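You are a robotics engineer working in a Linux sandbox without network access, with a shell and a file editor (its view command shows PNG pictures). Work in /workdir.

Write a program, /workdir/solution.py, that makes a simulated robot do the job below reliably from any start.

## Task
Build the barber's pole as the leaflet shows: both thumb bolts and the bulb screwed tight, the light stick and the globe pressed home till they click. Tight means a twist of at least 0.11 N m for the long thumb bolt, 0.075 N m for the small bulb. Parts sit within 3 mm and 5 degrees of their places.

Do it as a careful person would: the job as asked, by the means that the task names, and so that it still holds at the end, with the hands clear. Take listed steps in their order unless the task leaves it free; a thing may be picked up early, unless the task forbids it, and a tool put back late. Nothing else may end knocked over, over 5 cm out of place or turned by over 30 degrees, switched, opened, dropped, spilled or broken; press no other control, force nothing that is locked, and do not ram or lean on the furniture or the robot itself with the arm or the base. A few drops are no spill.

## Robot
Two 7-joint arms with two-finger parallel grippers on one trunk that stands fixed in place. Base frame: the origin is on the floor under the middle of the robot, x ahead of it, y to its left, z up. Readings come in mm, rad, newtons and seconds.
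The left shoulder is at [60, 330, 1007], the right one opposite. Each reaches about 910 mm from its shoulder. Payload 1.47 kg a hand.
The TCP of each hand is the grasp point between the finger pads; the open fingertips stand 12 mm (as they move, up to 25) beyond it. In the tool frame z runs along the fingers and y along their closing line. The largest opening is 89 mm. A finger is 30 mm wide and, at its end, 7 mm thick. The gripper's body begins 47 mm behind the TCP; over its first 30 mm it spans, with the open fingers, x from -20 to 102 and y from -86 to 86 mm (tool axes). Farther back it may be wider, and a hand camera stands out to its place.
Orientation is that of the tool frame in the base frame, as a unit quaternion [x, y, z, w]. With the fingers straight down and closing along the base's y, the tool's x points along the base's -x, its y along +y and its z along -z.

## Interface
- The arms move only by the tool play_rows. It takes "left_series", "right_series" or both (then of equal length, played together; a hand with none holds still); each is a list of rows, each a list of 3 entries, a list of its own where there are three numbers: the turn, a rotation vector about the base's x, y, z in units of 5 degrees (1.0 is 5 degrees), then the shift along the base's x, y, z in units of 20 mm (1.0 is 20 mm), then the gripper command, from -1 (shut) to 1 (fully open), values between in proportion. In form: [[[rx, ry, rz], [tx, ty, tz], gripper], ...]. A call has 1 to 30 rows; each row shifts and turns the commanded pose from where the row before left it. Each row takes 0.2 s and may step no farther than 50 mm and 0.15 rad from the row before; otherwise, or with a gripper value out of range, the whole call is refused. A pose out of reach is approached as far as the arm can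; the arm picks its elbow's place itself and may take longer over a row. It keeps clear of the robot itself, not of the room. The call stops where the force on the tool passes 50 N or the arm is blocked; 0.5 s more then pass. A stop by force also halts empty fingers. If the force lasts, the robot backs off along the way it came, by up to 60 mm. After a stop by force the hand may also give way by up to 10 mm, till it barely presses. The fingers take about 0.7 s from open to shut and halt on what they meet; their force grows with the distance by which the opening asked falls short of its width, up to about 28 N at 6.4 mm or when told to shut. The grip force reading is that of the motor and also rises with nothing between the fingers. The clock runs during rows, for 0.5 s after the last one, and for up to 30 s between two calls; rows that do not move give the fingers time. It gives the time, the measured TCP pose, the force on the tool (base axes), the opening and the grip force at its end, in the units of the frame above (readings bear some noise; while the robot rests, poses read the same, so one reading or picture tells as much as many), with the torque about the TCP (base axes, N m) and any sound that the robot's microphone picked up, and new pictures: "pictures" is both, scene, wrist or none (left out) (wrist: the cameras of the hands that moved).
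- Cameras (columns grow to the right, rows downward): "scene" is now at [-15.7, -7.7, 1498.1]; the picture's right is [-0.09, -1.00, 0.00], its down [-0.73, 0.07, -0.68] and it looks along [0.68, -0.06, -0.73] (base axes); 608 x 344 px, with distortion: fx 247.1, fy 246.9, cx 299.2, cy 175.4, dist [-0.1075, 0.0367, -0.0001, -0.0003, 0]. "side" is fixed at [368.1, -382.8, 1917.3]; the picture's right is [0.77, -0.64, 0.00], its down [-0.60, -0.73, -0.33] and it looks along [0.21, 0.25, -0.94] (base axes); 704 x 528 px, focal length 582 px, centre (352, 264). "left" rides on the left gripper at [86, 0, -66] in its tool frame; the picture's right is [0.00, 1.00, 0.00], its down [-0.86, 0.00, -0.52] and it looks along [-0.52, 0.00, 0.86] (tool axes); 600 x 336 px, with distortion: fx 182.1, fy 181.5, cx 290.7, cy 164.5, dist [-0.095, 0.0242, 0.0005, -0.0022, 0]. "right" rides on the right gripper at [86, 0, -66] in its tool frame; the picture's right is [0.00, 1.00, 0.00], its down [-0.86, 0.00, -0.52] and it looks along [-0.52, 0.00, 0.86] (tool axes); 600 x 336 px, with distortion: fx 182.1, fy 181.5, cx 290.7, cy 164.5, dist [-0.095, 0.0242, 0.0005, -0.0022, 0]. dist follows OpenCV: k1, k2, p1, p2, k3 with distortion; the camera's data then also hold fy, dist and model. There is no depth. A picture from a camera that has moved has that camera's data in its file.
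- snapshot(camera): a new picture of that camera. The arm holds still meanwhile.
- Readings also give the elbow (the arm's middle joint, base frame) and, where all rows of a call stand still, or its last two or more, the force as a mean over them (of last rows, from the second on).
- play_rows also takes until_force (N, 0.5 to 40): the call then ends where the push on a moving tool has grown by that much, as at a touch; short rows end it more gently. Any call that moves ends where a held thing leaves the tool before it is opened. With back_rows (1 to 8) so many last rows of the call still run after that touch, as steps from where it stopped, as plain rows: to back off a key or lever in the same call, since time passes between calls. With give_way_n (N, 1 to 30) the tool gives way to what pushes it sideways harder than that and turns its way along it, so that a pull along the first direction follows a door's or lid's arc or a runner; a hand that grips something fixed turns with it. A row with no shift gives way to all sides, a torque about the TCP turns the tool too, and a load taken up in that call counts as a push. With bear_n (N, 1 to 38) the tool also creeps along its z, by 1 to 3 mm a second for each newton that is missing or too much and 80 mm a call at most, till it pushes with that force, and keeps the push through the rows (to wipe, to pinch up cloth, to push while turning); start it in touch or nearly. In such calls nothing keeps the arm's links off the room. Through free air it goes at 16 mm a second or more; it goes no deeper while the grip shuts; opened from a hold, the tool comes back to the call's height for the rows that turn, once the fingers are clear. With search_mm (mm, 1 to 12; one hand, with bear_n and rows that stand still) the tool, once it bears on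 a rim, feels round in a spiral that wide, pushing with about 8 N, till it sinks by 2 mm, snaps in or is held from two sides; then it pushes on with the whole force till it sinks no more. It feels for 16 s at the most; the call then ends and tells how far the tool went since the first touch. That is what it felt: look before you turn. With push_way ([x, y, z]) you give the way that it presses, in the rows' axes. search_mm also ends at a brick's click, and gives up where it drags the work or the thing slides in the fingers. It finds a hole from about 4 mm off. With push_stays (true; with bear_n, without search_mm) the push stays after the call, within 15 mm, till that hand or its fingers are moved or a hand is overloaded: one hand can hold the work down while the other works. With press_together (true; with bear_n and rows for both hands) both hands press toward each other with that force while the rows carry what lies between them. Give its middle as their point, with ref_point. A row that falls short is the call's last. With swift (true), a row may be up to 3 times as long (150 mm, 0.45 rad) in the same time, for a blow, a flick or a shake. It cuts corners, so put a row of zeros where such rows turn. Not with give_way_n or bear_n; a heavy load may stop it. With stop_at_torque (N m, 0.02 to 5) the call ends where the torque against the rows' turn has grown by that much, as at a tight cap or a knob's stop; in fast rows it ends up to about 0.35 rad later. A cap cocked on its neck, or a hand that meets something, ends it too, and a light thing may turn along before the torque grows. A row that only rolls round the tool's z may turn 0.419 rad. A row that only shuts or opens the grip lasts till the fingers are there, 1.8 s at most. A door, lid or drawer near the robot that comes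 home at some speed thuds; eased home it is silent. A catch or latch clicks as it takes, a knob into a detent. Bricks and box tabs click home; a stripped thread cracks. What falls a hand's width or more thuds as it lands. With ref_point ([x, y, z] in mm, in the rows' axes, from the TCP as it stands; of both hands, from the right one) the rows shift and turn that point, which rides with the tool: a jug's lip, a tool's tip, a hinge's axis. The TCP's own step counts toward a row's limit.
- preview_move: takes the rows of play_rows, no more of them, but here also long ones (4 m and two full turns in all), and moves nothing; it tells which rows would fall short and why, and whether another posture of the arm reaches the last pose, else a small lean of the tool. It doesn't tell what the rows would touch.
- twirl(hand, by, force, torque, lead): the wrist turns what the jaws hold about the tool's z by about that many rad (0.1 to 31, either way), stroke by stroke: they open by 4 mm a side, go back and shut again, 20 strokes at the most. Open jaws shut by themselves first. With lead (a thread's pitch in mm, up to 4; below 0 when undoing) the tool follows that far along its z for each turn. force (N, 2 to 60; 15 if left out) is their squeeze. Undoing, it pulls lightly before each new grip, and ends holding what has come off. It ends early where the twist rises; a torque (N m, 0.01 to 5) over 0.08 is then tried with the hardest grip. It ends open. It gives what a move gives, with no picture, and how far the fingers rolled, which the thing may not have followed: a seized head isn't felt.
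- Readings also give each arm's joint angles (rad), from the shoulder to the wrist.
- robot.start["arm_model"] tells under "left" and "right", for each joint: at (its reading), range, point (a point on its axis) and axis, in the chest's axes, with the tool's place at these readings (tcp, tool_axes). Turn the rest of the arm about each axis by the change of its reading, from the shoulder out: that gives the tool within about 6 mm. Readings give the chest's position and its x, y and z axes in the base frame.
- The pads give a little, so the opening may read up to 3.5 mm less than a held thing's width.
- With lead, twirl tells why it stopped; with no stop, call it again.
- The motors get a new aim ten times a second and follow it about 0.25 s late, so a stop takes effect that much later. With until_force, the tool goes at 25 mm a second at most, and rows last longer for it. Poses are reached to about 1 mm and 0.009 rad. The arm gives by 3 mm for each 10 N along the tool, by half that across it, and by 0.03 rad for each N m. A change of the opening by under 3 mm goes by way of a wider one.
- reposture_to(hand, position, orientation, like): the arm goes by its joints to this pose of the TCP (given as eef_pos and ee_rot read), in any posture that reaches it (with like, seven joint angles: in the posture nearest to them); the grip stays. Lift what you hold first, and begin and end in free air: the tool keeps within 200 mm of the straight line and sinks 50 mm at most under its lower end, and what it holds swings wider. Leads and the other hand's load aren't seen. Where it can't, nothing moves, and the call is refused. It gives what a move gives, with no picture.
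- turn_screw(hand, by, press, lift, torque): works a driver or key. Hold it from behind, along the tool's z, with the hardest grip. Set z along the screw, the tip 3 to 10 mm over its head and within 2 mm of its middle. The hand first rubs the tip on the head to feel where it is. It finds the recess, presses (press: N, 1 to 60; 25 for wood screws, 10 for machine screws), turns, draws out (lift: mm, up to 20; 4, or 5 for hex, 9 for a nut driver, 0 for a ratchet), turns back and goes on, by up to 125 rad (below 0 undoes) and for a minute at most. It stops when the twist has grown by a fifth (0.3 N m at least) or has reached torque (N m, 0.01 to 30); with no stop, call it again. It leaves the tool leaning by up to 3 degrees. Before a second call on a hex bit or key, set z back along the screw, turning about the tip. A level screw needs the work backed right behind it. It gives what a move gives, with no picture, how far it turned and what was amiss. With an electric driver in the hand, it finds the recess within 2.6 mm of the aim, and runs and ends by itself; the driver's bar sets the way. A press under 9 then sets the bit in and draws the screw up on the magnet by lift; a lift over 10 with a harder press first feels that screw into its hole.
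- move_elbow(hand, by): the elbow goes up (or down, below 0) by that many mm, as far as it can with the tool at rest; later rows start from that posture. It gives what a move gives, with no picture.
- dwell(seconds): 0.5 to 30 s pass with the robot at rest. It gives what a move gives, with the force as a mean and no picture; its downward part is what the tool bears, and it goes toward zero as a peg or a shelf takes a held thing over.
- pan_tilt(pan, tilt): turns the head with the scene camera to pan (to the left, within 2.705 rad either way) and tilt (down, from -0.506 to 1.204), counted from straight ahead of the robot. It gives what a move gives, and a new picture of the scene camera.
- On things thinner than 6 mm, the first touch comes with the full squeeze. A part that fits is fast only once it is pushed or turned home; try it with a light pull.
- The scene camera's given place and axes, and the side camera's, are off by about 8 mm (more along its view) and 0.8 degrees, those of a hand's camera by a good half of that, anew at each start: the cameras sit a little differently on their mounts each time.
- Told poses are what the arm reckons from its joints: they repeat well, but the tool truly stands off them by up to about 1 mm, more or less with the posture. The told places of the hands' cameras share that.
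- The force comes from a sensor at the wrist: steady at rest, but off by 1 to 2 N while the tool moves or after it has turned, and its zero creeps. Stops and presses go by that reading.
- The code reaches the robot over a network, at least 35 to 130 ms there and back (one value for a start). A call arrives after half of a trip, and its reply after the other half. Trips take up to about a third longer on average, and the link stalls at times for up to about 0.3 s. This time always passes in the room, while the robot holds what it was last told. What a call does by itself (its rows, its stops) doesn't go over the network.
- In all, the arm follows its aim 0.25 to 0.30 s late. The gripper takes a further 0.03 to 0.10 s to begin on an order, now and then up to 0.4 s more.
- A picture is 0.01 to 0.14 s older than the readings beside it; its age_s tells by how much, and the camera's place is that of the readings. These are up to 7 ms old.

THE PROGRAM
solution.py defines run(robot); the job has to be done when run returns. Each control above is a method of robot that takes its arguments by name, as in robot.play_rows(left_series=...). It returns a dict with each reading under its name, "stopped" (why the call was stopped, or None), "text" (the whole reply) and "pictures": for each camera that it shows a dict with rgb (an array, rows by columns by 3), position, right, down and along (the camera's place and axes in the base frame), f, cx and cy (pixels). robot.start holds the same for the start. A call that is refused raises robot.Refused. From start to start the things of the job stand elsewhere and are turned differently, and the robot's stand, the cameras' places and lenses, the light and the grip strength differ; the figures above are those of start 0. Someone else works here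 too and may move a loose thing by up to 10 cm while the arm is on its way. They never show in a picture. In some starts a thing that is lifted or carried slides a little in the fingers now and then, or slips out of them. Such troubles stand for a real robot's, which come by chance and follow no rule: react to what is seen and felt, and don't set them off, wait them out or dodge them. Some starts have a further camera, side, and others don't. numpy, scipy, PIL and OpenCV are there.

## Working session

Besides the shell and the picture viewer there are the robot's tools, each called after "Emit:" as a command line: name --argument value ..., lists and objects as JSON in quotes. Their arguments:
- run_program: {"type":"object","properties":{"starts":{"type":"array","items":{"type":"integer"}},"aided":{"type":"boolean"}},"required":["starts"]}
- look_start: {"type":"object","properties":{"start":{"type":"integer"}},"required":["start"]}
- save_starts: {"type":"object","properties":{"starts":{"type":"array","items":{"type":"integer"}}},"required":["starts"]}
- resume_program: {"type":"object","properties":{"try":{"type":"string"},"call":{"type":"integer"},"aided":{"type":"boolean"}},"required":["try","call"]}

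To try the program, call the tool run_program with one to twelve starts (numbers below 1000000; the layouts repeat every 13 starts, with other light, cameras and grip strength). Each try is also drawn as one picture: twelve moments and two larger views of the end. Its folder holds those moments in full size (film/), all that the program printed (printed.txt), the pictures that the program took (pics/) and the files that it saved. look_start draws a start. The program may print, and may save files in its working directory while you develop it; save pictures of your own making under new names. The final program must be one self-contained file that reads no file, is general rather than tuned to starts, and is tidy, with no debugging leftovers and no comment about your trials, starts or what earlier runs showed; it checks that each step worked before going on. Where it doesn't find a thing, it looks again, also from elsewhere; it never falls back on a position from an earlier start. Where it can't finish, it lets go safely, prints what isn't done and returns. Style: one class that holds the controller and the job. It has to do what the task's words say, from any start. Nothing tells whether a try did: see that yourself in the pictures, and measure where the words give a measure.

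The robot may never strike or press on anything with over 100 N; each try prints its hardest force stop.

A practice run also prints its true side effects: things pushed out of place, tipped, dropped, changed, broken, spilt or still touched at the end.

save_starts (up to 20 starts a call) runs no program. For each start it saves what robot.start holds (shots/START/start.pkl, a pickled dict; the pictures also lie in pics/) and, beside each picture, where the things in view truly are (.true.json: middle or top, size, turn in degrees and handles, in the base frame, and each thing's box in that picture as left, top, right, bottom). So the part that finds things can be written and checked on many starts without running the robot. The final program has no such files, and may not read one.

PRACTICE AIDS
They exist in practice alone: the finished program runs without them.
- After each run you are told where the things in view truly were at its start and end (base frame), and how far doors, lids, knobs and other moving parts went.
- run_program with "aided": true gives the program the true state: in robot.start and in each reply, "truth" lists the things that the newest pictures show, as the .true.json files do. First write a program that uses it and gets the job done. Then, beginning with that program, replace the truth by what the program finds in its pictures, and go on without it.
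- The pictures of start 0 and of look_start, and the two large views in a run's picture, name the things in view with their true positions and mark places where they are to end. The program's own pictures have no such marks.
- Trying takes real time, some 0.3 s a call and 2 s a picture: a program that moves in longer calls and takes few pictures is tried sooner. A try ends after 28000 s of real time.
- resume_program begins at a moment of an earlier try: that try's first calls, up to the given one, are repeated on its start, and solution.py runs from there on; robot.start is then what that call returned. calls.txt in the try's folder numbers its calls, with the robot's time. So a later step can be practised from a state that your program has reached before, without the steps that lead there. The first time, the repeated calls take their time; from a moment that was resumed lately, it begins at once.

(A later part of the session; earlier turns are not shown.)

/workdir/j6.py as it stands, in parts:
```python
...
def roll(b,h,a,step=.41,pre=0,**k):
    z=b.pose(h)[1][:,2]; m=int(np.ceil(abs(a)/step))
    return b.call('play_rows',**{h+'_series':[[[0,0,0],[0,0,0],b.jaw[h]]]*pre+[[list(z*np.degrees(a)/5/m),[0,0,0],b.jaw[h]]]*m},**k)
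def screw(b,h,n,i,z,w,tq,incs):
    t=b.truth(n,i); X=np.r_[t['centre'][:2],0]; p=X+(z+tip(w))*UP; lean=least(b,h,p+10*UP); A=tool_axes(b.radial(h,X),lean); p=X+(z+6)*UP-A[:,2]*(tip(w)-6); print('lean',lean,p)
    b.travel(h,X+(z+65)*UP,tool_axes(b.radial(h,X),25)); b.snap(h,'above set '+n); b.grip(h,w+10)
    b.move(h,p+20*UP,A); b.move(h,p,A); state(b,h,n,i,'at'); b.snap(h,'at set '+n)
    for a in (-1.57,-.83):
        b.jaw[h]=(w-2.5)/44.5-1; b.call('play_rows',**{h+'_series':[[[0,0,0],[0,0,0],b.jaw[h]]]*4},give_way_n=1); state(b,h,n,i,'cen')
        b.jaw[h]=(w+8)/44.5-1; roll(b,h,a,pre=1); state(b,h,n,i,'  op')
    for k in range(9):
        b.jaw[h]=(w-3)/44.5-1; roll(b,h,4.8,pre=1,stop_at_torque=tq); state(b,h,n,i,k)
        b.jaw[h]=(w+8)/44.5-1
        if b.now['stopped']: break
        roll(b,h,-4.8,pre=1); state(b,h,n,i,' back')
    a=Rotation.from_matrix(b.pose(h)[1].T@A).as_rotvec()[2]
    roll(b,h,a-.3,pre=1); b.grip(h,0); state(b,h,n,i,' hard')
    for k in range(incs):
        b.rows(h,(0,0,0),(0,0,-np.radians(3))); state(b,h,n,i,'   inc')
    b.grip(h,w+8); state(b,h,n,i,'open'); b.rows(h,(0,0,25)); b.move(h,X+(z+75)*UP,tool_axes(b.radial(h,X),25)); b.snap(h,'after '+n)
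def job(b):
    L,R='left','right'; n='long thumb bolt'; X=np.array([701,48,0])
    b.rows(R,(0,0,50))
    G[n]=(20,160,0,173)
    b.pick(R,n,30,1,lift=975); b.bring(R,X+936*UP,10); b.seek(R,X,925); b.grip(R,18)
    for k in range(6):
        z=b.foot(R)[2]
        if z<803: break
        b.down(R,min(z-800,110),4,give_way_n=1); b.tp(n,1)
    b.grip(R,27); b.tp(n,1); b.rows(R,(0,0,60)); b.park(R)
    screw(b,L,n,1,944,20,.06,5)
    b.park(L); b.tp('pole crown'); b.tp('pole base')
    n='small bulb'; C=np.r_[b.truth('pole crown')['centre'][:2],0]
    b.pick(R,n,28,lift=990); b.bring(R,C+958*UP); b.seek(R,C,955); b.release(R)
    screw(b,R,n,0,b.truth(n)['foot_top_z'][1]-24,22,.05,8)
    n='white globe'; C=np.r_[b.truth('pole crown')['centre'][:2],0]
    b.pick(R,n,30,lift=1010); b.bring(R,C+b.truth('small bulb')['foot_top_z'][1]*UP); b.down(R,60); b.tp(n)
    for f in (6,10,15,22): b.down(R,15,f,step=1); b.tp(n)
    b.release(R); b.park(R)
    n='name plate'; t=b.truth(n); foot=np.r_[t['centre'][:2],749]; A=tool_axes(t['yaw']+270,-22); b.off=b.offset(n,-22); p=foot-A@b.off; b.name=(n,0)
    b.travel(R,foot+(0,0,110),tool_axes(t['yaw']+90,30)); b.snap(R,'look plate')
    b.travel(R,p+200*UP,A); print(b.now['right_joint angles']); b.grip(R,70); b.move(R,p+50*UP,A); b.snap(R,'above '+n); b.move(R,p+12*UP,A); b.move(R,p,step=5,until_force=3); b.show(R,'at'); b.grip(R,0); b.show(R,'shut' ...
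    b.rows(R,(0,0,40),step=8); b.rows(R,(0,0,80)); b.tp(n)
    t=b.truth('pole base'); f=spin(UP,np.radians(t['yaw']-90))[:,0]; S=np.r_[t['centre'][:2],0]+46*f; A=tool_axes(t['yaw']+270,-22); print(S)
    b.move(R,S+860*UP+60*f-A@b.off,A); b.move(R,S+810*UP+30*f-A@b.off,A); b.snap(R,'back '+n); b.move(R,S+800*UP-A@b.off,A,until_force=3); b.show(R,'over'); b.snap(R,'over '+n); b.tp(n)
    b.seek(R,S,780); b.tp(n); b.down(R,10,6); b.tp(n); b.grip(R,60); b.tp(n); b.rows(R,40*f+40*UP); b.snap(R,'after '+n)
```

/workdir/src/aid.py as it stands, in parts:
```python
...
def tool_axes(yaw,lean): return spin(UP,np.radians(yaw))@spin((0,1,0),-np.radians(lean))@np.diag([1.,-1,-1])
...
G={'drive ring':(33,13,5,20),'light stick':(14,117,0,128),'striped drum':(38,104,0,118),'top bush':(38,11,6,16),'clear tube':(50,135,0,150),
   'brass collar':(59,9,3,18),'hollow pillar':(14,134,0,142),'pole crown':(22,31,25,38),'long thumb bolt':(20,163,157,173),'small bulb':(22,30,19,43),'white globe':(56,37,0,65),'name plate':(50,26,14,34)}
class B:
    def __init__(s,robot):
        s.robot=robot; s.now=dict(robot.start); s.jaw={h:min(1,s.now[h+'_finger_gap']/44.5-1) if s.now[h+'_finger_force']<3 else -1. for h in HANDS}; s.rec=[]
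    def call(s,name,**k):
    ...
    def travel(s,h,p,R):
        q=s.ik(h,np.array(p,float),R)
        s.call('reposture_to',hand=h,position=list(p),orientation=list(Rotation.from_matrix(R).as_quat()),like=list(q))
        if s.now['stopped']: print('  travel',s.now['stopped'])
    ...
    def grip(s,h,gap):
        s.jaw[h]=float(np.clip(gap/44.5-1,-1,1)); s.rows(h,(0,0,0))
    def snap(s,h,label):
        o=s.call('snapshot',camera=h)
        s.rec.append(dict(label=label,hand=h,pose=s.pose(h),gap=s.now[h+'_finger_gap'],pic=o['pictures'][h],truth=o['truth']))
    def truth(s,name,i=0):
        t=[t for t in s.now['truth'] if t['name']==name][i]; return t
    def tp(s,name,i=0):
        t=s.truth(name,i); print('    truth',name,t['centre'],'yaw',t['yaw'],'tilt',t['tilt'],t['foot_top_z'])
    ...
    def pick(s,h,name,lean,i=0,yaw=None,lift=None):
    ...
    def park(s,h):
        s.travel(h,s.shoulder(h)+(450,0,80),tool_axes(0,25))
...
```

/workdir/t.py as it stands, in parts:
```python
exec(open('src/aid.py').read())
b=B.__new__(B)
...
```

```bash
cd /workdir; tail -n +9 runs/013_start5/printed.txt | sed 's/stopped in row.*/STOP/; s/\.0\b//g; s/, /,/g' | head -c 9000
```

```text
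    truth long thumb bolt [702,47,1025] yaw -69 tilt 1 [939,1112]
 down 3 foot [702.27  46.65 921.32] t 590.6 [697.4,46.4,1087.5] F [-0.1,-0.4,-2.1] T [-0.13,0.05,-0.02] gap 19.2 27.8 STOP
   EXTRA {'heard': 'thud'}
 down 4 foot [701.06  45.94 818.89] t 598.3 [697.2,46.1,985.1] F [-0.5,-1.1,-0.1] T [-0.08,0.01,-0.01] gap 18.5 1.4 STOP
    truth long thumb bolt [698,46,869] yaw -65 tilt 0 [783,956]
 down 4 foot [701.78  45.97 818.5 ] t 599.3 [697.6,46.1,984.7] F [1.1,-0.5,-0.1] T [0,-0.04,0.02] gap 19.2 4.1 STOP
    truth long thumb bolt [698,46,869] yaw -65 tilt 0 [783,956]
 down 4 foot [701.88  45.97 818.5 ] t 600.3 [697.7,46.1,984.7] F [-0.2,-0.8,1.1] T [-0.04,0.03,0] gap 19.2 3.2 STOP
    truth long thumb bolt [698,46,869] yaw -65 tilt 0 [783,956]
 down 4 foot [701.88  45.97 818.4 ] t 601.3 [697.7,46.1,984.6] F [-0.3,-0.4,1] T [-0.05,-0.04,-0.01] gap 19.2 3.5 STOP
    truth long thumb bolt [698,46,869] yaw -65 tilt 0 [783,956]
 down 4 foot [701.88  45.97 818.4 ] t 602.3 [697.7,46.1,984.6] F [0.1,-0.3,1.3] T [-0.04,0,0.01] gap 19.2 2.9 STOP
    truth long thumb bolt [698,46,869] yaw -65 tilt 0 [783,956]
 down 4 foot [701.46  45.74 817.49] t 603.3 [697.6,45.9,983.7] F [-0.1,-0.4,0.4] T [-0.02,0.02,0.01] gap 19.2 3.3 STOP
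    truth long thumb bolt [698,46,869] yaw -65 tilt 0 [783,956]
    truth long thumb bolt [698,46,869] yaw -65 tilt 0 [783,956]
lean 5 [696.49  46.67 968.92]
at w36 t 613.8 F [0.5,1.1,-2.1] T [-0.18,0.08,0] gap 30 0.1 [698,46,869] -65 0 col [703,1] 75 tcp [695.8,46.5,968.4] j7 0.005 
cen w39 t 615.5 F [0.6,0.3,0.7] T [0.06,-0.02,0.03] gap 19.5 6 [698,46,869] -65 0 col [703,1] 75 tcp [696.2,46.7,968.9] j7 0.005 
  op w41 t 617.4 F [0,-1,1.8] T [0.17,0.03,0.02] gap 28.5 0.1 [698,46,869] -65 0 col [703,1] 75 tcp [695.9,46.7,968.7] j7 1.515 
cen w43 t 618.9 F [0.7,-0.1,0.2] T [-0.02,0.05,0.01] gap 20 6.8 [698,46,869] -65 0 col [703,1] 75 tcp [696.4,46.5,967.9] j7 1.515 
  op w44 t 620.7 F [0.9,-2.2,2.8] T [0.4,0.18,-0.01] gap 27.5 0.1 [698,46,869] -65 0 col [703,1] 75 tcp [696.5,46.3,969.1] j7 2.311 
0 w46 t 622.5 F [0,1.1,-2.1] T [-0.26,-0.1,0.01] gap 20.5 8.5 [698,46,869] -98 0 col [703,1] 75 tcp [696.7,46.7,968.6] j7 1.775 STOP
 hard w49 t 625.6 F [-1.3,5,-4.2] T [-0.58,-0.24,-0.02] gap 20 27.4 [698,46,869] -98 0 col [703,1] 75 tcp [696.9,46.8,968.9] j7 0.295 
   inc w50 t 626.4 F [-0.8,4.2,-4.3] T [-0.55,-0.23,0] gap 20 27.4 [698,46,869] -101 0 col [703,1] 75 tcp [696.7,46.9,968.8] j7 0.243 
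   inc w51 t 627.1 F [-1.1,3.6,-4.2] T [-0.55,-0.24,0] gap 20 27.4 [698,46,869] -104 0 col [703,1] 75 tcp [696.7,46.9,968.8] j7 0.192 
   inc w52 t 627.9 F [-1.4,3.5,-4.3] T [-0.58,-0.25,0.02] gap 20 27.3 [698,46,869] -107 0 col [703,1] 75 tcp [696.8,47,968.8] j7 0.138 
   inc w54 t 628.7 F [-1,3.5,-4] T [-0.56,-0.22,0.01] gap 20 27.5 [698,46,869] -110 0 col [703,1] 75 tcp [696.8,47.1,968.8] j7 0.091 
   inc w55 t 629.5 F [-0.9,3.3,-4.3] T [-0.55,-0.19,0.01] gap 20 27.8 [698,46,869] -113 0 col [703,1] 75 tcp [696.9,47.1,968.7] j7 0.035 
open w56 t 630.5 F [-1.2,3.1,-4.1] T [-0.56,-0.23,0.01] gap 28 0 [698,46,869] -113 0 col [703,1] 75 tcp [696.8,47.1,968.7] j7 0.035 
    truth pole crown [704,1,939] yaw 96 tilt 0 [920,958]
Traceback (most recent call last):
  File "solution.py",line 121,in run
    try: job(b)
         ~~~^^^
  File "solution.py",line 162,in job
    b.park(L); b.tp('pole crown'); b.tp('pole base')
                                   ~~~~^^^^^^^^^^^^^
  File "solution.py",line 71,in tp
    t=s.truth(name,i); print('    truth',name,t['centre'],'yaw',t['yaw'],'tilt',t['tilt'],t['foot_top_z'])
  File "solution.py",line 69,in truth
    t=[t for t in s.now['truth'] if t['name']==name][i]; return t
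      ~~~~~~~~~~~~~~~~~~~~~~~~~~~~~~~~~~~~~~~~~~~~~~^^^
IndexError: list index out of range
```

```bash
cd /workdir && python3 - <<'EOF'
s=open('j6.py').read()
s=s.replace("; b.grip(R,18)","").replace("; b.tp('pole crown'); b.tp('pole base')","")
s=s.replace("roll(b,h,4.8,pre=1,stop_at_torque=tq)","roll(b,h,4.8,pre=1)").replace("if b.now['stopped']: break\n        roll","if b.now[h+'_torque'][2]-np.dot(b.now[h+'_torque'][:2],A[:2,2])>tq: break\n        roll").replace("for k in range(9)","for k in range(7)")
s=s.replace("t=b.truth('pole base'); f=","t=b.truth('pole crown'); t['yaw']-=180; f=")
open('j6.py','w').write(s)
s=open('src/aid.py').read()
s=s.replace("t=[t for t in s.now['truth'] if t['name']==name][i]; return t","""t=[t for t in s.now['truth'] if t['name']==name]
        if len(t)>i: s.seen[name,i]=t[i]
        return dict(s.seen[name,i])""").replace("s.rec=[]","s.rec=[]; s.seen={(t['name'],0):t for t in s.now['truth'][::-1]}")
open('src/aid.py','w').write(s)
EOF
cat src/aid.py j6.py > solution.py
```

```text
(no output)
```

Emit:
resume_program --try "010_start5" --call 454 --aided true

```text
start 5: the program crashed; ended at 766 s after 133 calls; force stops 0; side effects: none; picture: runs/014_start5/film.png
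truly, at the start (base frame, mm): drive ring middle [649.0, -129.0, 750.0], turned -35.0 degrees; striped drum middle [538.0, 166.0, 799.0], turned -66.0 degrees; top bush middle [554.0, 321.0, 748.0], turned -30.0 degrees; clear tube middle [807.0, 436.0, 815.0], turned 110.0 degrees; brass collar middle [632.0, 332.0, 749.0], turned 94.0 degrees; hollow pillar middle [739.0, -300.0, 820.0], turned -80.0 degrees; hollow pillar middle [749.0, -351.0, 820.0], turned -80.0 degrees; pole crown middle [670.0, 188.0, 759.0], turned 147.0 degrees; name plate middle [660.0, -229.0, 766.0], turned -80.0 degrees; light stick middle [686.0, -363.0, 813.0], turned -80.0 degrees; long thumb bolt middle [721.0, -198.0, 835.0], turned -80.0 degrees; long thumb bolt middle [730.0, -249.0, 835.0], turned -80.0 degrees; small bulb middle [559.0, -34.0, 761.0], turned -8.0 degrees; white globe middle [862.0, -90.0, 772.0], turned 129.0 degrees; pole base middle [700.0, 10.0, 769.0], turned -90.0 degrees
truly, at the end (base frame, mm): striped drum middle [704.0, 2.0, 847.0], turned -72.0 degrees; clear tube middle [704.0, 2.0, 851.0], turned 80.0 degrees; brass collar middle [703.0, 2.0, 785.0], turned 74.0 degrees; hollow pillar middle [708.0, -42.0, 855.0], turned -78.0 degrees; hollow pillar middle [699.0, 47.0, 855.0], turned -65.0 degrees; pole crown middle [704.0, 2.0, 939.0], turned 95.0 degrees; name plate middle [660.0, -229.0, 766.0], turned -80.0 degrees; long thumb bolt middle [707.0, -43.0, 865.0], turned -106.0 degrees; long thumb bolt middle [699.0, 47.0, 865.0], turned -94.0 degrees; small bulb middle [704.0, 2.0, 966.0], turned -13.0 degrees; white globe middle [862.0, -90.0, 772.0], turned 129.0 degrees; pole base middle [703.0, 2.0, 769.0], turned -85.0 degrees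; pop screen middle [660.0, 546.0, 824.0], turned -90.0 degrees; pole parts stand middle [702.0, -280.0, 774.0], turned -80.0 degrees; pole leaflet middle [990.0, 225.0, 873.0], turned -98.0 degrees; square post middle [690.0, 604.0, 819.0], turned -90.0 degrees
0, 2.0] 74.0 tcp [701.0, 0.6, 993.2] j7 -0.272 
   inc w198 t 756.5 F [0.1, -0.3, 0.0] T [0.12, 0.13, 0.23] gap 22.0 27.6 [703.0, 2.0, 966.0] -13.0 0 col [703.0, 2.0] 74.0 tcp [700.7, 0.4, 993.1] j7 -0.227 
   inc w199 t 757.3 F [-1.3, -0.4, 0.4] T [0.22, 0.26, 0.2] gap 22.0 28.2 [703.0, 2.0, 966.0] -13.0 0 col [703.0, 2.0] 74.0 tcp [700.7, 0.8, 993.1] j7 -0.171 
   inc w200 t 758.1 F [0.5, 0.2, 0.2] T [0.34, 0.2, 0.15] gap 22.0 28.0 [703.0, 2.0, 966.0] -13.0 0 col [703.0, 2.0] 74.0 tcp [700.7, 1.0, 993.2] j7 -0.11 
   inc w202 t 758.9 F [-1.8, 1.1, 0.1] T [0.25, 0.25, 0.24] gap 21.5 27.8 [703.0, 2.0, 966.0] -13.0 0 col [703.0, 2.0] 74.0 tcp [700.5, 1.1, 993.2] j7 -0.063 
   inc w203 t 759.6 F [-2.7, 0.7, 0.0] T [0.24, 0.18, 0.34] gap 21.5 27.7 [704.0, 2.0, 966.0] -13.0 0 col [703.0, 2.0] 74.0 tcp [700.4, 1.1, 993.2] j7 -0.01 
   inc w205 t 760.4 F [-2.8, 1.6, -0.1] T [0.32, 0.24, 0.41] gap 22.0 28.6 [704.0, 2.0, 966.0] -13.0 0 col [703.0, 2.0] 74.0 tcp [700.1, 1.2, 993.2] j7 0.038 
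   inc w206 t 761.2 F [-2.7, 1.4, 0.0] T [0.13, 0.1, 0.36] gap 22.0 27.7 [704.0, 2.0, 966.0] -13.0 0 col [703.0, 2.0] 74.0 tcp [699.4, 1.0, 992.9] j7 0.098 
   inc w208 t 762.0 F [-5.1, 0.9, 0.7] T [0.18, 0.23, 0.37] gap 22.0 27.9 [704.0, 2.0, 966.0] -14.0 0 col [703.0, 2.0] 74.0 tcp [699.3, 1.4, 992.9] j7 0.148 
open w210 t 763.8 F [0.0, -0.3, -0.1] T [0.07, 0.01, 0.03] gap 29.5 0.0 [704.0, 2.0, 966.0] -13.0 0 col [703.0, 2.0] 74.0 tcp [699.3, 1.3, 992.9] j7 0.147 
PICK white globe [859.79 -90.66 781.  ] 16.659910753092742 1.5435797391044161
Traceback (most recent call last):
  File "solution.py", line 123, in run
    try: job(b)
         ~~~^^^
  File "solution.py", line 169, in job
    b.pick(R,n,30,lift=1010); b.bring(R,C+b.truth('small bulb')['foot_top_z'][1]*UP); b.down(R,60); b.tp(n)
    ~~~~~~^^^^^^^^^^^^^^^^^^
  File "solution.py", line 85, in pick
    s.travel(h,np.r_[p[:2],max(1020,p[2]+60)],R)
    ~~~~~~~~^^^^^^^^^^^^^^^^^^^^^^^^^^^^^^^^^^^^
  File "solution.py", line 54, in travel
    s.call('reposture_to',hand=h,position=list(p),orientation=list(Rotation.from_matrix(R).as_quat()),like=list(q))
                                                                                                           ~~~~^^^
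TypeError: 'NoneType' object is not iterable
```

```bash
cd /workdir; tail -n +9 runs/014_start5/printed.txt | grep -v '^ back\|^  op' | sed 's/stopped in row.*/STOP/; s/\.0\b//g; s/, /,/g; s/ j7.*//' | head -c 10000
```

```text
    truth long thumb bolt [701,48,1027] yaw -75 tilt 1 [940,1113]
 down 3 foot [701.45  47.3  922.  ] t 591.2 [697.6,46.5,1088.1] F [0.8,-0.1,-1] T [-0.03,-0.04,0] gap 19.5 28.1 STOP
 down 4 foot [700.93  46.91 921.81] t 592.4 [696.7,46.8,1087.9] F [-0.4,-0.6,0.1] T [-0.01,0.12,0.02] gap 19.5 28.1 STOP
    truth long thumb bolt [701,47,1008] yaw -75 tilt 1 [921,1095]
 down 4 foot [700.21  46.08 811.7 ] t 598.6 [696.3,46,977.8] F [-0.4,-0.9,0.3] T [0,0.04,0] gap 19.5 28 
    truth long thumb bolt [700,46,898] yaw -75 tilt 1 [811,985]
 down 4 foot [699.99  46.05 798.7 ] t 600.1 [696.4,46,964.8] F [-0.1,-0.5,-0.3] T [0.03,0,0] gap 19.5 27.9 STOP
    truth long thumb bolt [700,46,885] yaw -75 tilt 1 [798,972]
    truth long thumb bolt [698,46,869] yaw -70 tilt 0 [783,956]
lean 5 [696.49  46.67 968.92]
at w39 t 609.2 F [0.4,0.7,-1.9] T [-0.12,0.07,-0.01] gap 30 0 [698,46,869] -70 0 col [703,1] 75 tcp [696.3,47.9,968.9]
cen w42 t 610.9 F [-0.2,-0.4,-0.2] T [-0.06,0.02,0] gap 19.2 5.2 [698,46,869] -70 0 col [703,1] 75 tcp [696.1,46.8,968.8]
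cen w45 t 614.3 F [0.6,-0.1,0.3] T [-0.03,-0.01,0] gap 20 7.2 [698,46,869] -70 0 col [703,1] 75 tcp [696.9,47.1,968.8]
0 w51 t 619.3 F [2,-5.1,6.7] T [0.87,0.34,0.01] gap 20 8.1 [698,46,869] 6 0 col [703,1] 75 tcp [696.8,47,968.6]
1 w58 t 626.3 F [2.2,-5.4,6.9] T [0.84,0.39,0.01] gap 19.5 7.8 [698,46,868] 93 0 col [703,1] 75 tcp [696.6,46.9,968.9]
2 w67 t 634 F [2.1,-5.1,6.9] T [0.89,0.35,0] gap 19.5 7.8 [698,46,867] -178 0 col [703,1] 75 tcp [696.7,46.9,968.3]
3 w78 t 642.3 F [2.8,-5,6.7] T [0.8,0.4,0] gap 19.5 7.1 [698,46,866] -87 0 col [703,1] 75 tcp [696.9,47.1,968.4]
4 w86 t 649.5 F [2.9,-4.7,6.9] T [0.81,0.33,-0.01] gap 19.5 7 [698,46,866] 3 0 col [703,1] 75 tcp [696.7,47,969.2]
5 w94 t 656.3 F [1.4,-5.1,7.2] T [0.88,0.4,0.01] gap 19.5 7.1 [698,46,865] -83 0 col [703,2] 75 tcp [696.3,47.1,970.1]
6 w103 t 663.9 F [2,-4.8,7.5] T [0.82,0.38,0.08] gap 19.5 6.9 [698,47,865] -86 0 col [703,2] 75 tcp [696.6,46.8,969.6]
 hard w108 t 671.3 F [-0.5,2.6,-1.4] T [-0.2,-0.05,0.03] gap 19.5 27.7 [698,47,865] -86 0 col [703,2] 75 tcp [696.5,47.4,968.8]
   inc w110 t 672.1 F [-0.6,1.9,-1.3] T [-0.19,-0.14,0.15] gap 19.5 27.8 [698,47,865] -86 0 col [703,2] 75 tcp [696.6,47.4,968.8]
   inc w111 t 672.9 F [-0.1,1.6,-1.4] T [-0.18,-0.09,0.17] gap 19.2 27.5 [698,47,865] -87 0 col [703,2] 75 tcp [696.7,47.4,968.8]
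   inc w113 t 673.9 F [-0.9,4.1,-1.2] T [-0.02,-0.12,0.18] gap 19.5 28 [698,47,865] -89 0 col [703,2] 75 tcp [696.8,47.5,968.8]
   inc w115 t 674.7 F [-0.8,4.6,-0.7] T [-0.21,-0.03,0.19] gap 19.5 28 [698,47,865] -91 0 col [703,2] 75 tcp [696.9,47.5,968.8]
   inc w116 t 675.4 F [-0.8,4.2,-0.4] T [-0.19,0,0.25] gap 19.5 28.2 [698,47,865] -93 0 col [703,2] 75 tcp [697.1,47.3,968.7]
open w117 t 676.4 F [-0.4,1,-1.4] T [-0.18,-0.06,0.01] gap 27.5 0 [698,47,865] -93 0 col [703,2] 75 tcp [696.6,47,968.8]
PICK small bulb [555.78 -35.91 789.08] 30.67584046551643 81.66137901683014
 at t 687.7 [555.9,-37.1,789.2] F [0.3,-0.1,-0.2] T [0.02,0.03,0.03] gap 44.5 0 
 shut t 689 [556.1,-36.7,789.1] F [0.1,0.2,0.2] T [-0.03,0.01,0.01] gap 21.5 27.9 
    truth small bulb [560,-34,762] yaw -8 tilt 0 [740,783]
 lifted t 691.4 [555.4,-36.3,859.3] F [-0.1,0.1,-0.3] T [-0.01,-0.03,-0.01] gap 21.5 27.2 
    truth small bulb [559,-34,831] yaw -9 tilt 0 [810,853]
 up t 693.2 [555.8,-37,1038.4] F [0.3,-0.1,-0.1] T [0.02,0.03,0.02] gap 21.5 27.9 
    truth small bulb [560,-35,1011] yaw -9 tilt 0 [989,1032]
    truth small bulb [705,2,983] yaw -12 tilt 0 [962,1005]
 down 3 foot [704.01   2.11 956.59] t 700.9 [700.6,0.5,1005.7] F [-0.3,-0.2,0.1] T [-0.03,0.02,0] gap 21.5 27.8 STOP
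 down 3 foot [705.09   2.3  957.7 ] t 703.5 [701.7,0.6,1006.8] F [-0.7,-0.2,0.3] T [-0.01,0.04,0] gap 21.5 28.3 STOP
 down 3 foot [704.61   2.61 957.49] t 706.3 [701.2,1,1006.6] F [-0.6,-0.7,0] T [0.02,0,0.02] gap 21.5 28 STOP
 down 3 foot [703.81   2.71 957.09] t 709 [700.4,1.1,1006.2] F [-0.4,-0.3,0.3] T [-0.01,0.03,0] gap 21.5 27.8 STOP
 down 3 foot [702.79   1.32 950.1 ] t 712 [699.4,-0.4,999.2] F [0,-0.1,0.5] T [0.01,-0.04,-0.01] gap 21.5 27.7 STOP
    truth small bulb [704,2,971] yaw -13 tilt 0 [950,993]
 open t 713 [699.4,-0.4,999.2] F [-0.1,0,0] T [0,-0.01,0.01] gap 30.5 0 
    truth small bulb [704,2,971] yaw -13 tilt 0 [950,993]
    truth small bulb [704,2,971] yaw -13 tilt 0 [950,993]
lean 12 [700.5    0.19 993.55]
at w154 t 719.8 F [-0.4,0.5,-0.3] T [-0.07,-0.07,-0.01] gap 32.5 0.1 [704,2,971] -13 0 col [703,2] 75 tcp [700.8,0.2,993.1]
cen w157 t 721.5 F [-0.2,0.3,0.1] T [0.01,-0.01,-0.01] gap 21.5 4.1 [704,2,971] -13 0 col [703,2] 75 tcp [700.7,0.3,992.8]
cen w161 t 725 F [1,0.4,0.3] T [-0.03,0.04,0.01] gap 23.5 10.5 [704,2,971] -13 0 col [703,2] 75 tcp [701,0.4,993.2]
0 w168 t 729.9 F [-0.1,0.2,0] T [-0.02,-0.02,0.01] gap 22.8 9.7 [704,2,969] 54 0 col [703,2] 75 tcp [700.9,0.8,992.5]
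1 w176 t 737.1 F [-3.3,-3.9,0.2] T [-0.03,0.16,0.03] gap 23.2 9.1 [704,2,967] 135 0 col [703,2] 75 tcp [700.5,0.1,991.7]
2 w185 t 745.2 F [-2.3,-1.3,2.4] T [-0.01,0.11,0.05] gap 22.8 8.8 [704,2,966] -13 0 col [703,2] 75 tcp [700.3,0.6,994.2]
3 w193 t 752.4 F [-1.6,-0.5,2.3] T [-0.03,0.15,0.08] gap 22.8 9.8 [704,2,966] -13 0 col [703,2] 74 tcp [700.4,0.7,994]
 hard w196 t 755.7 F [0.1,0.2,0] T [0.11,0.03,0.04] gap 22.5 28 [704,2,966] -13 0 col [703,2] 74 tcp [701,0.6,993.2]
   inc w198 t 756.5 F [0.1,-0.3,0] T [0.12,0.13,0.23] gap 22 27.6 [703,2,966] -13 0 col [703,2] 74 tcp [700.7,0.4,993.1]
   inc w199 t 757.3 F [-1.3,-0.4,0.4] T [0.22,0.26,0.2] gap 22 28.2 [703,2,966] -13 0 col [703,2] 74 tcp [700.7,0.8,993.1]
   inc w200 t 758.1 F [0.5,0.2,0.2] T [0.34,0.2,0.15] gap 22 28 [703,2,966] -13 0 col [703,2] 74 tcp [700.7,1,993.2]
   inc w202 t 758.9 F [-1.8,1.1,0.1] T [0.25,0.25,0.24] gap 21.5 27.8 [703,2,966] -13 0 col [703,2] 74 tcp [700.5,1.1,993.2]
   inc w203 t 759.6 F [-2.7,0.7,0] T [0.24,0.18,0.34] gap 21.5 27.7 [704,2,966] -13 0 col [703,2] 74 tcp [700.4,1.1,993.2]
   inc w205 t 760.4 F [-2.8,1.6,-0.1] T [0.32,0.24,0.41] gap 22 28.6 [704,2,966] -13 0 col [703,2] 74 tcp [700.1,1.2,993.2]
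   inc w206 t 761.2 F [-2.7,1.4,0] T [0.13,0.1,0.36] gap 22 27.7 [704,2,966] -13 0 col [703,2] 74 tcp [699.4,1,992.9]
   inc w208 t 762 F [-5.1,0.9,0.7] T [0.18,0.23,0.37] gap 22 27.9 [704,2,966] -14 0 col [703,2] 74 tcp [699.3,1.4,992.9]
open w210 t 763.8 F [0,-0.3,-0.1] T [0.07,0.01,0.03] gap 29.5 0 [704,2,966] -13 0 col [703,2] 74 tcp [699.3,1.3,992.9]
PICK white globe [859.79 -90.66 781.  ] 16.659910753092742 1.5435797391044161
Traceback (most recent call last):
  File "solution.py",line 123,in run
    try: job(b)
         ~~~^^^
  File "solution.py",line 169,in job
    b.pick(R,n,30,lift=1010); b.bring(R,C+b.truth('small bulb')['foot_top_z'][1]*UP); b.down(R,60); b.tp(n)
    ~~~~~~^^^^^^^^^^^^^^^^^^
  File "solution.py",line 85,in pick
    s.travel(h,np.r_[p[:2],max(1020,p[2]+60)],R)
    ~~~~~~~~^^^^^^^^^^^^^^^^^^^^^^^^^^^^^^^^^^^^
  File "solution.py",line 54,in travel
    s.call('reposture_to',hand=h,position=list(p),orientation=list(Rotation.from_matrix(R).as_quat()),like=list(q))
                                                                                                           ~~~~^^^
TypeError: 'NoneType' object is not iterable
```

```bash
cd /workdir && python3 - <<'EOF'
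s=open('j6.py').read()
a=s.index("    G[n]=(20,160,0,173)"); b=s.index("    n='small bulb'")
s=s[:a]+s[b:]
s=s.replace("b.pick(R,n,30,lift=1010)","b.pick(R,n,42,lift=1010)").replace("22,.05,8)","22,.04,2)")
open('j7.py','w').write(s)
EOF
cat src/aid.py j7.py > solution.py
```

```text
(no output)
```

Emit:
resume_program --try "010_start5" --call 454 --aided true

```text
start 5: the program crashed; ended at 684 s after 92 calls; force stops 0; side effects: none; picture: runs/015_start5/film.png
truly, at the start (base frame, mm): drive ring middle [649.0, -129.0, 750.0], turned -35.0 degrees; striped drum middle [538.0, 166.0, 799.0], turned -66.0 degrees; top bush middle [554.0, 321.0, 748.0], turned -30.0 degrees; clear tube middle [807.0, 436.0, 815.0], turned 110.0 degrees; brass collar middle [632.0, 332.0, 749.0], turned 94.0 degrees; hollow pillar middle [739.0, -300.0, 820.0], turned -80.0 degrees; hollow pillar middle [749.0, -351.0, 820.0], turned -80.0 degrees; pole crown middle [670.0, 188.0, 759.0], turned 147.0 degrees; name plate middle [660.0, -229.0, 766.0], turned -80.0 degrees; light stick middle [686.0, -363.0, 813.0], turned -80.0 degrees; long thumb bolt middle [721.0, -198.0, 835.0], turned -80.0 degrees; long thumb bolt middle [730.0, -249.0, 835.0], turned -80.0 degrees; small bulb middle [559.0, -34.0, 761.0], turned -8.0 degrees; white globe middle [862.0, -90.0, 772.0], turned 129.0 degrees; pole base middle [700.0, 10.0, 769.0], turned -90.0 degrees
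truly, at the end (base frame, mm): drive ring middle [703.0, 2.0, 793.0], turned -20.0 degrees; striped drum middle [703.0, 1.0, 847.0], turned -72.0 degrees; top bush middle [703.0, 1.0, 908.0], turned -49.0 degrees; clear tube middle [704.0, 2.0, 851.0], turned 80.0 degrees; brass collar middle [703.0, 2.0, 785.0], turned 74.0 degrees; hollow pillar middle [708.0, -43.0, 855.0], turned -78.0 degrees; hollow pillar middle [700.0, 46.0, 855.0], turned -65.0 degrees; pole crown middle [705.0, 2.0, 939.0], turned 93.0 degrees; name plate middle [660.0, -229.0, 766.0], turned -80.0 degrees; long thumb bolt middle [707.0, -43.0, 865.0], turned -108.0 degrees; long thumb bolt middle [731.0, -248.0, 836.0], turned -79.0 degrees; small bulb middle [705.0, 1.0, 966.0], turned -13.0 degrees; white globe middle [705.0, 1.0, 976.0], turned 138.0 degrees; pole parts stand middle [702.0, -280.0, 774.0], turned -80.0 degrees; pole base middle [703.0, 2.0, 769.0], turned -85.0 degrees; pop screen middle [660.0, 546.0, 824.0], turned -90.0 degrees
snap'}
 down 3 foot [704.92   1.28 944.33] t 662.6 [701.9, -0.2, 984.7] F [-0.8, -0.5, -0.7] T [0.08, -0.01, 0.01] gap 54.8 27.9 stopped in row: the force on the tool changed by as much as
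    truth white globe [705.0, 1.0, 976.0] yaw 139.0 tilt 0 [944.0, 1009.0]
 down 6 foot [705.15   1.42 944.25] t 664.8 [701.9, -0.2, 984.6] F [0.3, -0.5, 0.7] T [0.03, 0.0, 0.04] gap 54.8 28.3 stopped in row the force on the tool changed by as much as 
    truth white globe [705.0, 1.0, 976.0] yaw 139.0 tilt 0 [944.0, 1009.0]
 down 10 foot [704.97   1.38 944.24] t 667.6 [701.9, -0.2, 984.6] F [0.0, -0.1, 0.7] T [-0.06, -0.06, 0.01] gap 54.8 27.7 stopped in row: the force on the tool changed by as much as
    truth white globe [705.0, 1.0, 976.0] yaw 139.0 tilt 0 [944.0, 1009.0]
 down 15 foot [705.54   1.7  944.18] t 671.4 [702.1, -0.2, 984.5] F [0.1, 0.4, 0.8] T [-0.06, -0.02, 0.01] gap 54.8 27.4 stopped in row: the force on the tool changed by as much as
    truth white globe [705.0, 1.0, 976.0] yaw 139.0 tilt 0 [944.0, 1009.0]
 down 22 foot [705.92   1.91 944.09] t 675.0 [702.4, 0.0, 984.4] F [-5.4, -3.5, 14.8] T [0.04, -0.02, 0.02] gap 54.8 28.1 
    truth white globe [705.0, 2.0, 976.0] yaw 138.0 tilt 0 [944.0, 1009.0]
    truth white globe [705.0, 2.0, 976.0] yaw 138.0 tilt 0 [944.0, 1009.0]
 open t 676.5 [703.0, 0.1, 984.3] F [0.2, -0.1, -0.2] T [0.01, 0.01, 0.03] gap 64.5 0.0 
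    truth white globe [705.0, 1.0, 976.0] yaw 138.0 tilt 0 [944.0, 1009.0]
    truth white globe [705.0, 1.0, 976.0] yaw 138.0 tilt 0 [944.0, 1009.0]
Traceback (most recent call last):
  File "solution.py", line 123, in run
    try: job(b)
         ~~~^^^
  File "solution.py", line 165, in job
    b.travel(R,p+200*UP,A); print(b.now['right_joint angles']); b.grip(R,70); b.move(R,p+50*UP,A); b.snap(R,'above '+n); b.move(R,p+12*UP,A); b.move(R,p,step=5,until_force=3); b.show(R,'at'); b.grip(R,0); b.show(R,'shut'); b.tp(n); b.snap(R,'shut '+n)
    ~~~~~~~~^^^^^^^^^^^^^^
  File "solution.py", line 54, in travel
    s.call('reposture_to',hand=h,position=list(p),orientation=list(Rotation.from_matrix(R).as_quat()),like=list(q))
                                                                                                           ~~~~^^^
TypeError: 'NoneType' object is not iterable
```

```bash
cd /workdir; sed -n '/PICK white/,$p' runs/015_start5/printed.txt | grep -v '^ back\|^  op' | sed 's/stopped in row.*/STOP/; s/\.0\b//g; s/, /,/g; s/ j7.*//' | head -c 2200
```

```text
PICK white globe [859.04 -90.89 780.43] 16.659910753092742 29.54778832837735
 at t 646.3 [859.3,-91.4,780.2] F [0,-0.2,0] T [0.01,-0.01,0.02] gap 77.5 0 
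 shut t 647.9 [859.3,-91.4,780.4] F [-0.3,0.1,0.1] T [-0.01,-0.03,-0.01] gap 54.8 27.9 
    truth white globe [862,-91,772] yaw 129 tilt 0 [740,805]
 lifted t 650.3 [859.2,-91.5,850.1] F [-0.3,0.2,-0.4] T [-0.03,-0.05,-0.04] gap 54.8 28.1 
    truth white globe [862,-91,842] yaw 129 tilt 0 [810,874]
 up t 652.3 [859.3,-90.7,1049.3] F [0.1,0.3,-0.6] T [-0.02,-0.04,-0.03] gap 54.8 27.9 
    truth white globe [863,-90,1041] yaw 129 tilt 0 [1009,1073]
    truth white globe [706,1,1023] yaw 139 tilt 0 [991,1056]
   EXTRA {'heard': 'snap'}
 down 3 foot [704.92   1.28 944.33] t 662.6 [701.9,-0.2,984.7] F [-0.8,-0.5,-0.7] T [0.08,-0.01,0.01] gap 54.8 27.9 STOP
    truth white globe [705,1,976] yaw 139 tilt 0 [944,1009]
 down 6 foot [705.15   1.42 944.25] t 664.8 [701.9,-0.2,984.6] F [0.3,-0.5,0.7] T [0.03,0,0.04] gap 54.8 28.3 STOP
    truth white globe [705,1,976] yaw 139 tilt 0 [944,1009]
 down 10 foot [704.97   1.38 944.24] t 667.6 [701.9,-0.2,984.6] F [0,-0.1,0.7] T [-0.06,-0.06,0.01] gap 54.8 27.7 STOP
    truth white globe [705,1,976] yaw 139 tilt 0 [944,1009]
 down 15 foot [705.54   1.7  944.18] t 671.4 [702.1,-0.2,984.5] F [0.1,0.4,0.8] T [-0.06,-0.02,0.01] gap 54.8 27.4 STOP
    truth white globe [705,1,976] yaw 139 tilt 0 [944,1009]
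 down 22 foot [705.92   1.91 944.09] t 675 [702.4,0,984.4] F [-5.4,-3.5,14.8] T [0.04,-0.02,0.02] gap 54.8 28.1 
    truth white globe [705,2,976] yaw 138 tilt 0 [944,1009]
    truth white globe [705,2,976] yaw 138 tilt 0 [944,1009]
 open t 676.5 [703,0.1,984.3] F [0.2,-0.1,-0.2] T [0.01,0.01,0.03] gap 64.5 0 
    truth white globe [705,1,976] yaw 138 tilt 0 [944,1009]
    truth white globe [705,1,976] yaw 138 tilt 0 [944,1009]
Traceback (most recent call last):
  File "solution.py",line 123,in run
    try: job(b)
         ~~~^^^
  File "solution.py",line 165,in job
    b.t
```

```bash
cd /workdir && cat > j8.py <<'EOF'
import time
def job(b):
    print('wall',time.time()%10000)
    L,R='left','right'
    b.park(L); b.park(R)
    b.travel(R,np.array([420,-120,1120.]),tool_axes(0,0))
    A=tool_axes(-90,121); b.travel(L,np.array([440,90,1130.]),A); b.snap(L,'side')
    b.travel(R,np.array([420,-120,1120.]),tool_axes(90,0)); b.snap(L,'front')
    b.travel(R,np.array([420,-120,1120.]),tool_axes(-90,0)); b.snap(L,'rear'); b.grip(R,25); b.snap(L,'rear25')
    print('wall',time.time()%10000)
EOF
cat src/aid.py j8.py > solution.py
```

```text
(no output)
```

Emit:
run_program --starts '[5,9,7,8]' --aided true

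```text
start 5: the program crashed; ended at 9 s after 4 calls; force stops 0; side effects: none; picture: runs/016_start5/film.png
truly, at the start (base frame, mm): drive ring middle [649.0, -129.0, 750.0], turned -35.0 degrees; striped drum middle [538.0, 166.0, 799.0], turned -66.0 degrees; top bush middle [554.0, 321.0, 748.0], turned -30.0 degrees; clear tube middle [807.0, 436.0, 815.0], turned 110.0 degrees; brass collar middle [632.0, 332.0, 749.0], turned 94.0 degrees; hollow pillar middle [739.0, -300.0, 820.0], turned -80.0 degrees; hollow pillar middle [749.0, -351.0, 820.0], turned -80.0 degrees; pole crown middle [670.0, 188.0, 759.0], turned 147.0 degrees; name plate middle [660.0, -229.0, 766.0], turned -80.0 degrees; light stick middle [686.0, -363.0, 813.0], turned -80.0 degrees; long thumb bolt middle [721.0, -198.0, 835.0], turned -80.0 degrees; long thumb bolt middle [730.0, -249.0, 835.0], turned -80.0 degrees; small bulb middle [559.0, -34.0, 761.0], turned -8.0 degrees; white globe middle [862.0, -90.0, 772.0], turned 129.0 degrees; pole base middle [700.0, 10.0, 769.0], turned -90.0 degrees
truly, at the end (base frame, mm): drive ring middle [649.0, -129.0, 750.0], turned -35.0 degrees; striped drum middle [538.0, 166.0, 799.0], turned -66.0 degrees; top bush middle [554.0, 321.0, 748.0], turned -30.0 degrees; clear tube middle [807.0, 436.0, 815.0], turned 110.0 degrees; brass collar middle [632.0, 332.0, 749.0], turned 94.0 degrees; hollow pillar middle [739.0, -300.0, 820.0], turned -80.0 degrees; hollow pillar middle [749.0, -351.0, 820.0], turned -80.0 degrees; pole crown middle [670.0, 188.0, 759.0], turned 147.0 degrees; name plate middle [660.0, -229.0, 766.0], turned -80.0 degrees; light stick middle [686.0, -363.0, 813.0], turned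 -80.0 degrees; long thumb bolt middle [721.0, -198.0, 835.0], turned -80.0 degrees; long thumb bolt middle [730.0, -249.0, 835.0], turned -80.0 degrees; small bulb middle [559.0, -34.0, 761.0], turned -8.0 degrees; white globe middle [862.0, -90.0, 772.0], turned 129.0 degrees; pop screen middle [660.0, 546.0, 824.0], turned -90.0 degrees; square post middle [690.0, 604.0, 819.0], turned -90.0 degrees
wall 1141.5608022212982
Traceback (most recent call last):
  File "solution.py", line 123, in run
    try: job(b)
         ~~~^^^
  File "solution.py", line 131, in job
    A=tool_axes(-90,121); b.travel(L,np.array([440,90,1130.]),A); b.snap(L,'side')
                          ~~~~~~~~^^^^^^^^^^^^^^^^^^^^^^^^^^^^^^
  File "solution.py", line 54, in travel
    s.call('reposture_to',hand=h,position=list(p),orientation=list(Rotation.from_matrix(R).as_quat()),like=list(q))
    ~~~~~~^^^^^^^^^^^^^^^^^^^^^^^^^^^^^^^^^^^^^^^^^^^^^^^^^^^^^^^^^^^^^^^^^^^^^^^^^^^^^^^^^^^^^^^^^^^^^^^^^^^^^^^^^
  File "solution.py", line 17, in call
    o=getattr(s.robot,name)(**k);
Refused: it found no way there; nothing moved

start 9: the program crashed; ended at 9 s after 4 calls; force stops 0; side effects: none; picture: runs/016_start9/film.png
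truly, at the start (base frame, mm): drive ring middle [593.0, 316.0, 750.0], turned -179.0 degrees; striped drum middle [567.0, 177.0, 799.0], turned 166.0 degrees; top bush middle [578.0, 90.0, 748.0], turned 152.0 degrees; clear tube middle [540.0, 248.0, 815.0], turned -116.0 degrees; brass collar middle [694.0, 442.0, 749.0], turned 21.0 degrees; hollow pillar middle [737.0, -226.0, 820.0], turned -86.0 degrees; hollow pillar middle [741.0, -278.0, 820.0], turned -86.0 degrees; pole crown middle [717.0, 204.0, 759.0], turned -67.0 degrees; name plate middle [665.0, -147.0, 766.0], turned -86.0 degrees; light stick middle [677.0, -283.0, 813.0], turned -86.0 degrees; long thumb bolt middle [730.0, -123.0, 835.0], turned -86.0 degrees; long thumb bolt middle [734.0, -174.0, 835.0], turned -86.0 degrees; small bulb middle [876.0, -269.0, 761.0], turned 171.0 degrees; white globe middle [723.0, -442.0, 772.0], turned -6.0 degrees; pole parts stand middle [703.0, -203.0, 774.0], turned -86.0 degrees
truly, at the end (base frame, mm): drive ring middle [593.0, 316.0, 750.0], turned -179.0 degrees; striped drum middle [567.0, 177.0, 799.0], turned 166.0 degrees; top bush middle [578.0, 90.0, 748.0], turned 152.0 degrees; clear tube middle [540.0, 248.0, 815.0], turned -116.0 degrees; brass collar middle [694.0, 442.0, 749.0], turned 21.0 degrees; hollow pillar middle [737.0, -226.0, 820.0], turned -86.0 degrees; hollow pillar middle [741.0, -278.0, 820.0], turned -86.0 degrees; pole crown middle [717.0, 204.0, 759.0], turned -67.0 degrees; name plate middle [665.0, -147.0, 766.0], turned -86.0 degrees; light stick middle [677.0, -283.0, 813.0], turned -86.0 degrees; long thumb bolt middle [730.0, -123.0, 835.0], turned -86.0 degrees; long thumb bolt middle [734.0, -174.0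, 835.0], turned -86.0 degrees; small bulb middle [876.0, -269.0, 761.0], turned 171.0 degrees; white globe middle [723.0, -442.0, 772.0], turned -6.0 degrees; pop screen middle [660.0, 546.0, 824.0], turned -90.0 degrees; square post middle [690.0, 604.0, 819.0], turned -90.0 degrees
wall 1142.854654788971
Traceback (most recent call last):
  File "solution.py", line 123, in run
    try: job(b)
         ~~~^^^
  File "solution.py", line 131, in job
    A=tool_axes(-90,121); b.travel(L,np.array([440,90,1130.]),A); b.snap(L,'side')
                          ~~~~~~~~^^^^^^^^^^^^^^^^^^^^^^^^^^^^^^
  File "solution.py", line 54, in travel
    s.call('reposture_to',hand=h,position=list(p),orientation=list(Rotation.from_matrix(R).as_quat()),like=list(q))
    ~~~~~~^^^^^^^^^^^^^^^^^^^^^^^^^^^^^^^^^^^^^^^^^^^^^^^^^^^^^^^^^^^^^^^^^^^^^^^^^^^^^^^^^^^^^^^^^^^^^^^^^^^^^^^^^
  File "solution.py", line 17, in call
    o=getattr(s.robot,name)(**k);
Refused: it found no way there; nothing moved

start 7: the program crashed; ended at 9 s after 4 calls; force stops 0; side effects: none; picture: runs/016_start7/film.png
truly, at the start (base frame, mm): drive ring middle [712.0, 343.0, 750.0], turned -139.0 degrees; striped drum middle [550.0, 287.0, 799.0], turned 178.0 degrees; top bush middle [850.0, 250.0, 748.0], turned 152.0 degrees; clear tube middle [590.0, 110.0, 815.0], turned 81.0 degrees; brass collar middle [643.0, 264.0, 749.0], turned 6.0 degrees; hollow pillar middle [713.0, -331.0, 820.0], turned -87.0 degrees; hollow pillar middle [715.0, -383.0, 820.0], turned -87.0 degrees; pole crown middle [750.0, 111.0, 759.0], turned 21.0 degrees; name plate middle [643.0, -250.0, 766.0], turned -87.0 degrees; light stick middle [651.0, -386.0, 813.0], turned -87.0 degrees; long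 thumb bolt middle [708.0, -227.0, 835.0], turned -87.0 degrees; long thumb bolt middle [710.0, -279.0, 835.0], turned -87.0 degrees; small bulb middle [556.0, -191.0, 761.0], turned 93.0 degrees; white globe middle [873.0, -317.0, 772.0], turned 46.0 degrees; pole base middle [700.0, -40.0, 769.0], turned -90.0 degrees
truly, at the end (base frame, mm): drive ring middle [712.0, 343.0, 750.0], turned -139.0 degrees; striped drum middle [550.0, 287.0, 799.0], turned 178.0 degrees; top bush middle [850.0, 250.0, 748.0], turned 152.0 degrees; clear tube middle [590.0, 110.0, 815.0], turned 81.0 degrees; brass collar middle [643.0, 264.0, 749.0], turned 6.0 degrees; hollow pillar middle [713.0, -331.0, 820.0], turned -87.0 degrees; hollow pillar middle [715.0, -383.0, 820.0], turned -87.0 degrees; pole crown middle [750.0, 111.0, 759.0], turned 21.0 degrees; name plate middle [643.0, -250.0, 766.0], turned -87.0 degrees; light stick middle [651.0, -386.0, 813.0], turned -87.0 degrees; long thumb bolt middle [708.0, -227.0, 835.0], turned -87.0 degrees; long thumb bolt middle [710.0, -279.0, 835.0], turned -87.0 degrees; small bulb middle [556.0, -191.0, 761.0], turned 93.0 degrees; white globe middle [873.0, -317.0, 772.0], turned 46.0 degrees; pop screen middle [660.0, 496.0, 824.0], turned -90.0 degrees; square post middle [690.0, 554.0, 819.0], turned -90.0 degrees
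wall 1140.9688630104065
Traceback (most recent call last):
  File "solution.py", line 123, in run
    try: job(b)
         ~~~^^^
  File "solution.py", line 131, in job
    A=tool_axes(-90,121); b.travel(L,np.array([440,90,1130.]),A); b.snap(L,'side')
                          ~~~~~~~~^^^^^^^^^^^^^^^^^^^^^^^^^^^^^^
  File "solution.py", line 54, in travel
    s.call('reposture_to',hand=h,position=list(p),orientation=list(Rotation.from_matrix(R).as_quat()),like=list(q))
    ~~~~~~^^^^^^^^^^^^^^^^^^^^^^^^^^^^^^^^^^^^^^^^^^^^^^^^^^^^^^^^^^^^^^^^^^^^^^^^^^^^^^^^^^^^^^^^^^^^^^^^^^^^^^^^^
  File "solution.py", line 17, in call
    o=getattr(s.robot,name)(**k);
Refused: it found no way there; nothing moved

start 8: the program crashed; ended at 9 s after 4 calls; force stops 0; side effects: none; picture: runs/016_start8/film.png
truly, at the start (base frame, mm): drive ring middle [579.0, -52.0, 750.0], turned 124.0 degrees; striped drum middle [671.0, 75.0, 799.0], turned -165.0 degrees; top bush middle [632.0, 313.0, 748.0], turned 13.0 degrees; clear tube middle [789.0, 328.0, 815.0], turned 11.0 degrees; brass collar middle [621.0, 223.0, 749.0], turned -20.0 degrees; hollow pillar middle [691.0, -316.0, 820.0], turned -90.0 degrees; hollow pillar middle [690.0, -368.0, 820.0], turned -90.0 degrees; pole crown middle [576.0, 84.0, 759.0], turned -85.0 degrees; name plate middle [625.0, -232.0, 766.0], turned -90.0 degrees; light stick middle [626.0, -368.0, 813.0], turned -90.0 degrees; long thumb bolt middle [691.0, -212.0, 835.0], turned -90.0 degrees; long thumb bolt middle [691.0, -264.0, 835.0], turned -90.0 degrees; small bulb middle [807.0, -365.0, 761.0], turned -154.0 degrees; white globe middle [548.0, -191.0, 772.0], turned 63.0 degrees; pole parts stand middle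 [658.0, -290.0, 774.0], turned -90.0 degrees; pole base middle [700.0, -90.0, 769.0], turned -90.0 degrees
truly, at the end (base frame, mm): drive ring middle [579.0, -52.0, 750.0], turned 124.0 degrees; striped drum middle [671.0, 75.0, 799.0], turned -165.0 degrees; top bush middle [632.0, 313.0, 748.0], turned 13.0 degrees; clear tube middle [789.0, 328.0, 815.0], turned 11.0 degrees; brass collar middle [621.0, 223.0, 749.0], turned -20.0 degrees; hollow pillar middle [691.0, -316.0, 820.0], turned -90.0 degrees; hollow pillar middle [690.0, -368.0, 820.0], turned -90.0 degrees; pole crown middle [576.0, 84.0, 759.0], turned -85.0 degrees; name plate middle [625.0, -232.0, 766.0], turned -90.0 degrees; light stick middle [626.0, -368.0, 813.0], turned -90.0 degrees; long thumb bolt middle [691.0, -212.0, 835.0], turned -90.0 degrees; long thumb bolt middle [691.0, -264.0, 835.0], turned -90.0 degrees; small bulb middle [807.0, -365.0, 761.0], turned -154.0 degrees; white globe middle [548.0, -191.0, 772.0], turned 63.0 degrees; pop screen middle [660.0, 446.0, 824.0], turned -90.0 degrees; square post middle [690.0, 504.0, 819.0], turned -90.0 degrees
wall 1140.984602689743
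Traceback (most recent call last):
  File "solution.py", line 123, in run
    try: job(b)
         ~~~^^^
  File "solution.py", line 131, in job
    A=tool_axes(-90,121); b.travel(L,np.array([440,90,1130.]),A); b.snap(L,'side')
                          ~~~~~~~~^^^^^^^^^^^^^^^^^^^^^^^^^^^^^^
  File "solution.py", line 54, in travel
    s.call('reposture_to',hand=h,position=list(p),orientation=list(Rotation.from_matrix(R).as_quat()),like=list(q))
    ~~~~~~^^^^^^^^^^^^^^^^^^^^^^^^^^^^^^^^^^^^^^^^^^^^^^^^^^^^^^^^^^^^^^^^^^^^^^^^^^^^^^^^^^^^^^^^^^^^^^^^^^^^^^^^^
  File "solution.py", line 17, in call
    o=getattr(s.robot,name)(**k);
Refused: it found no way there; nothing moved
```

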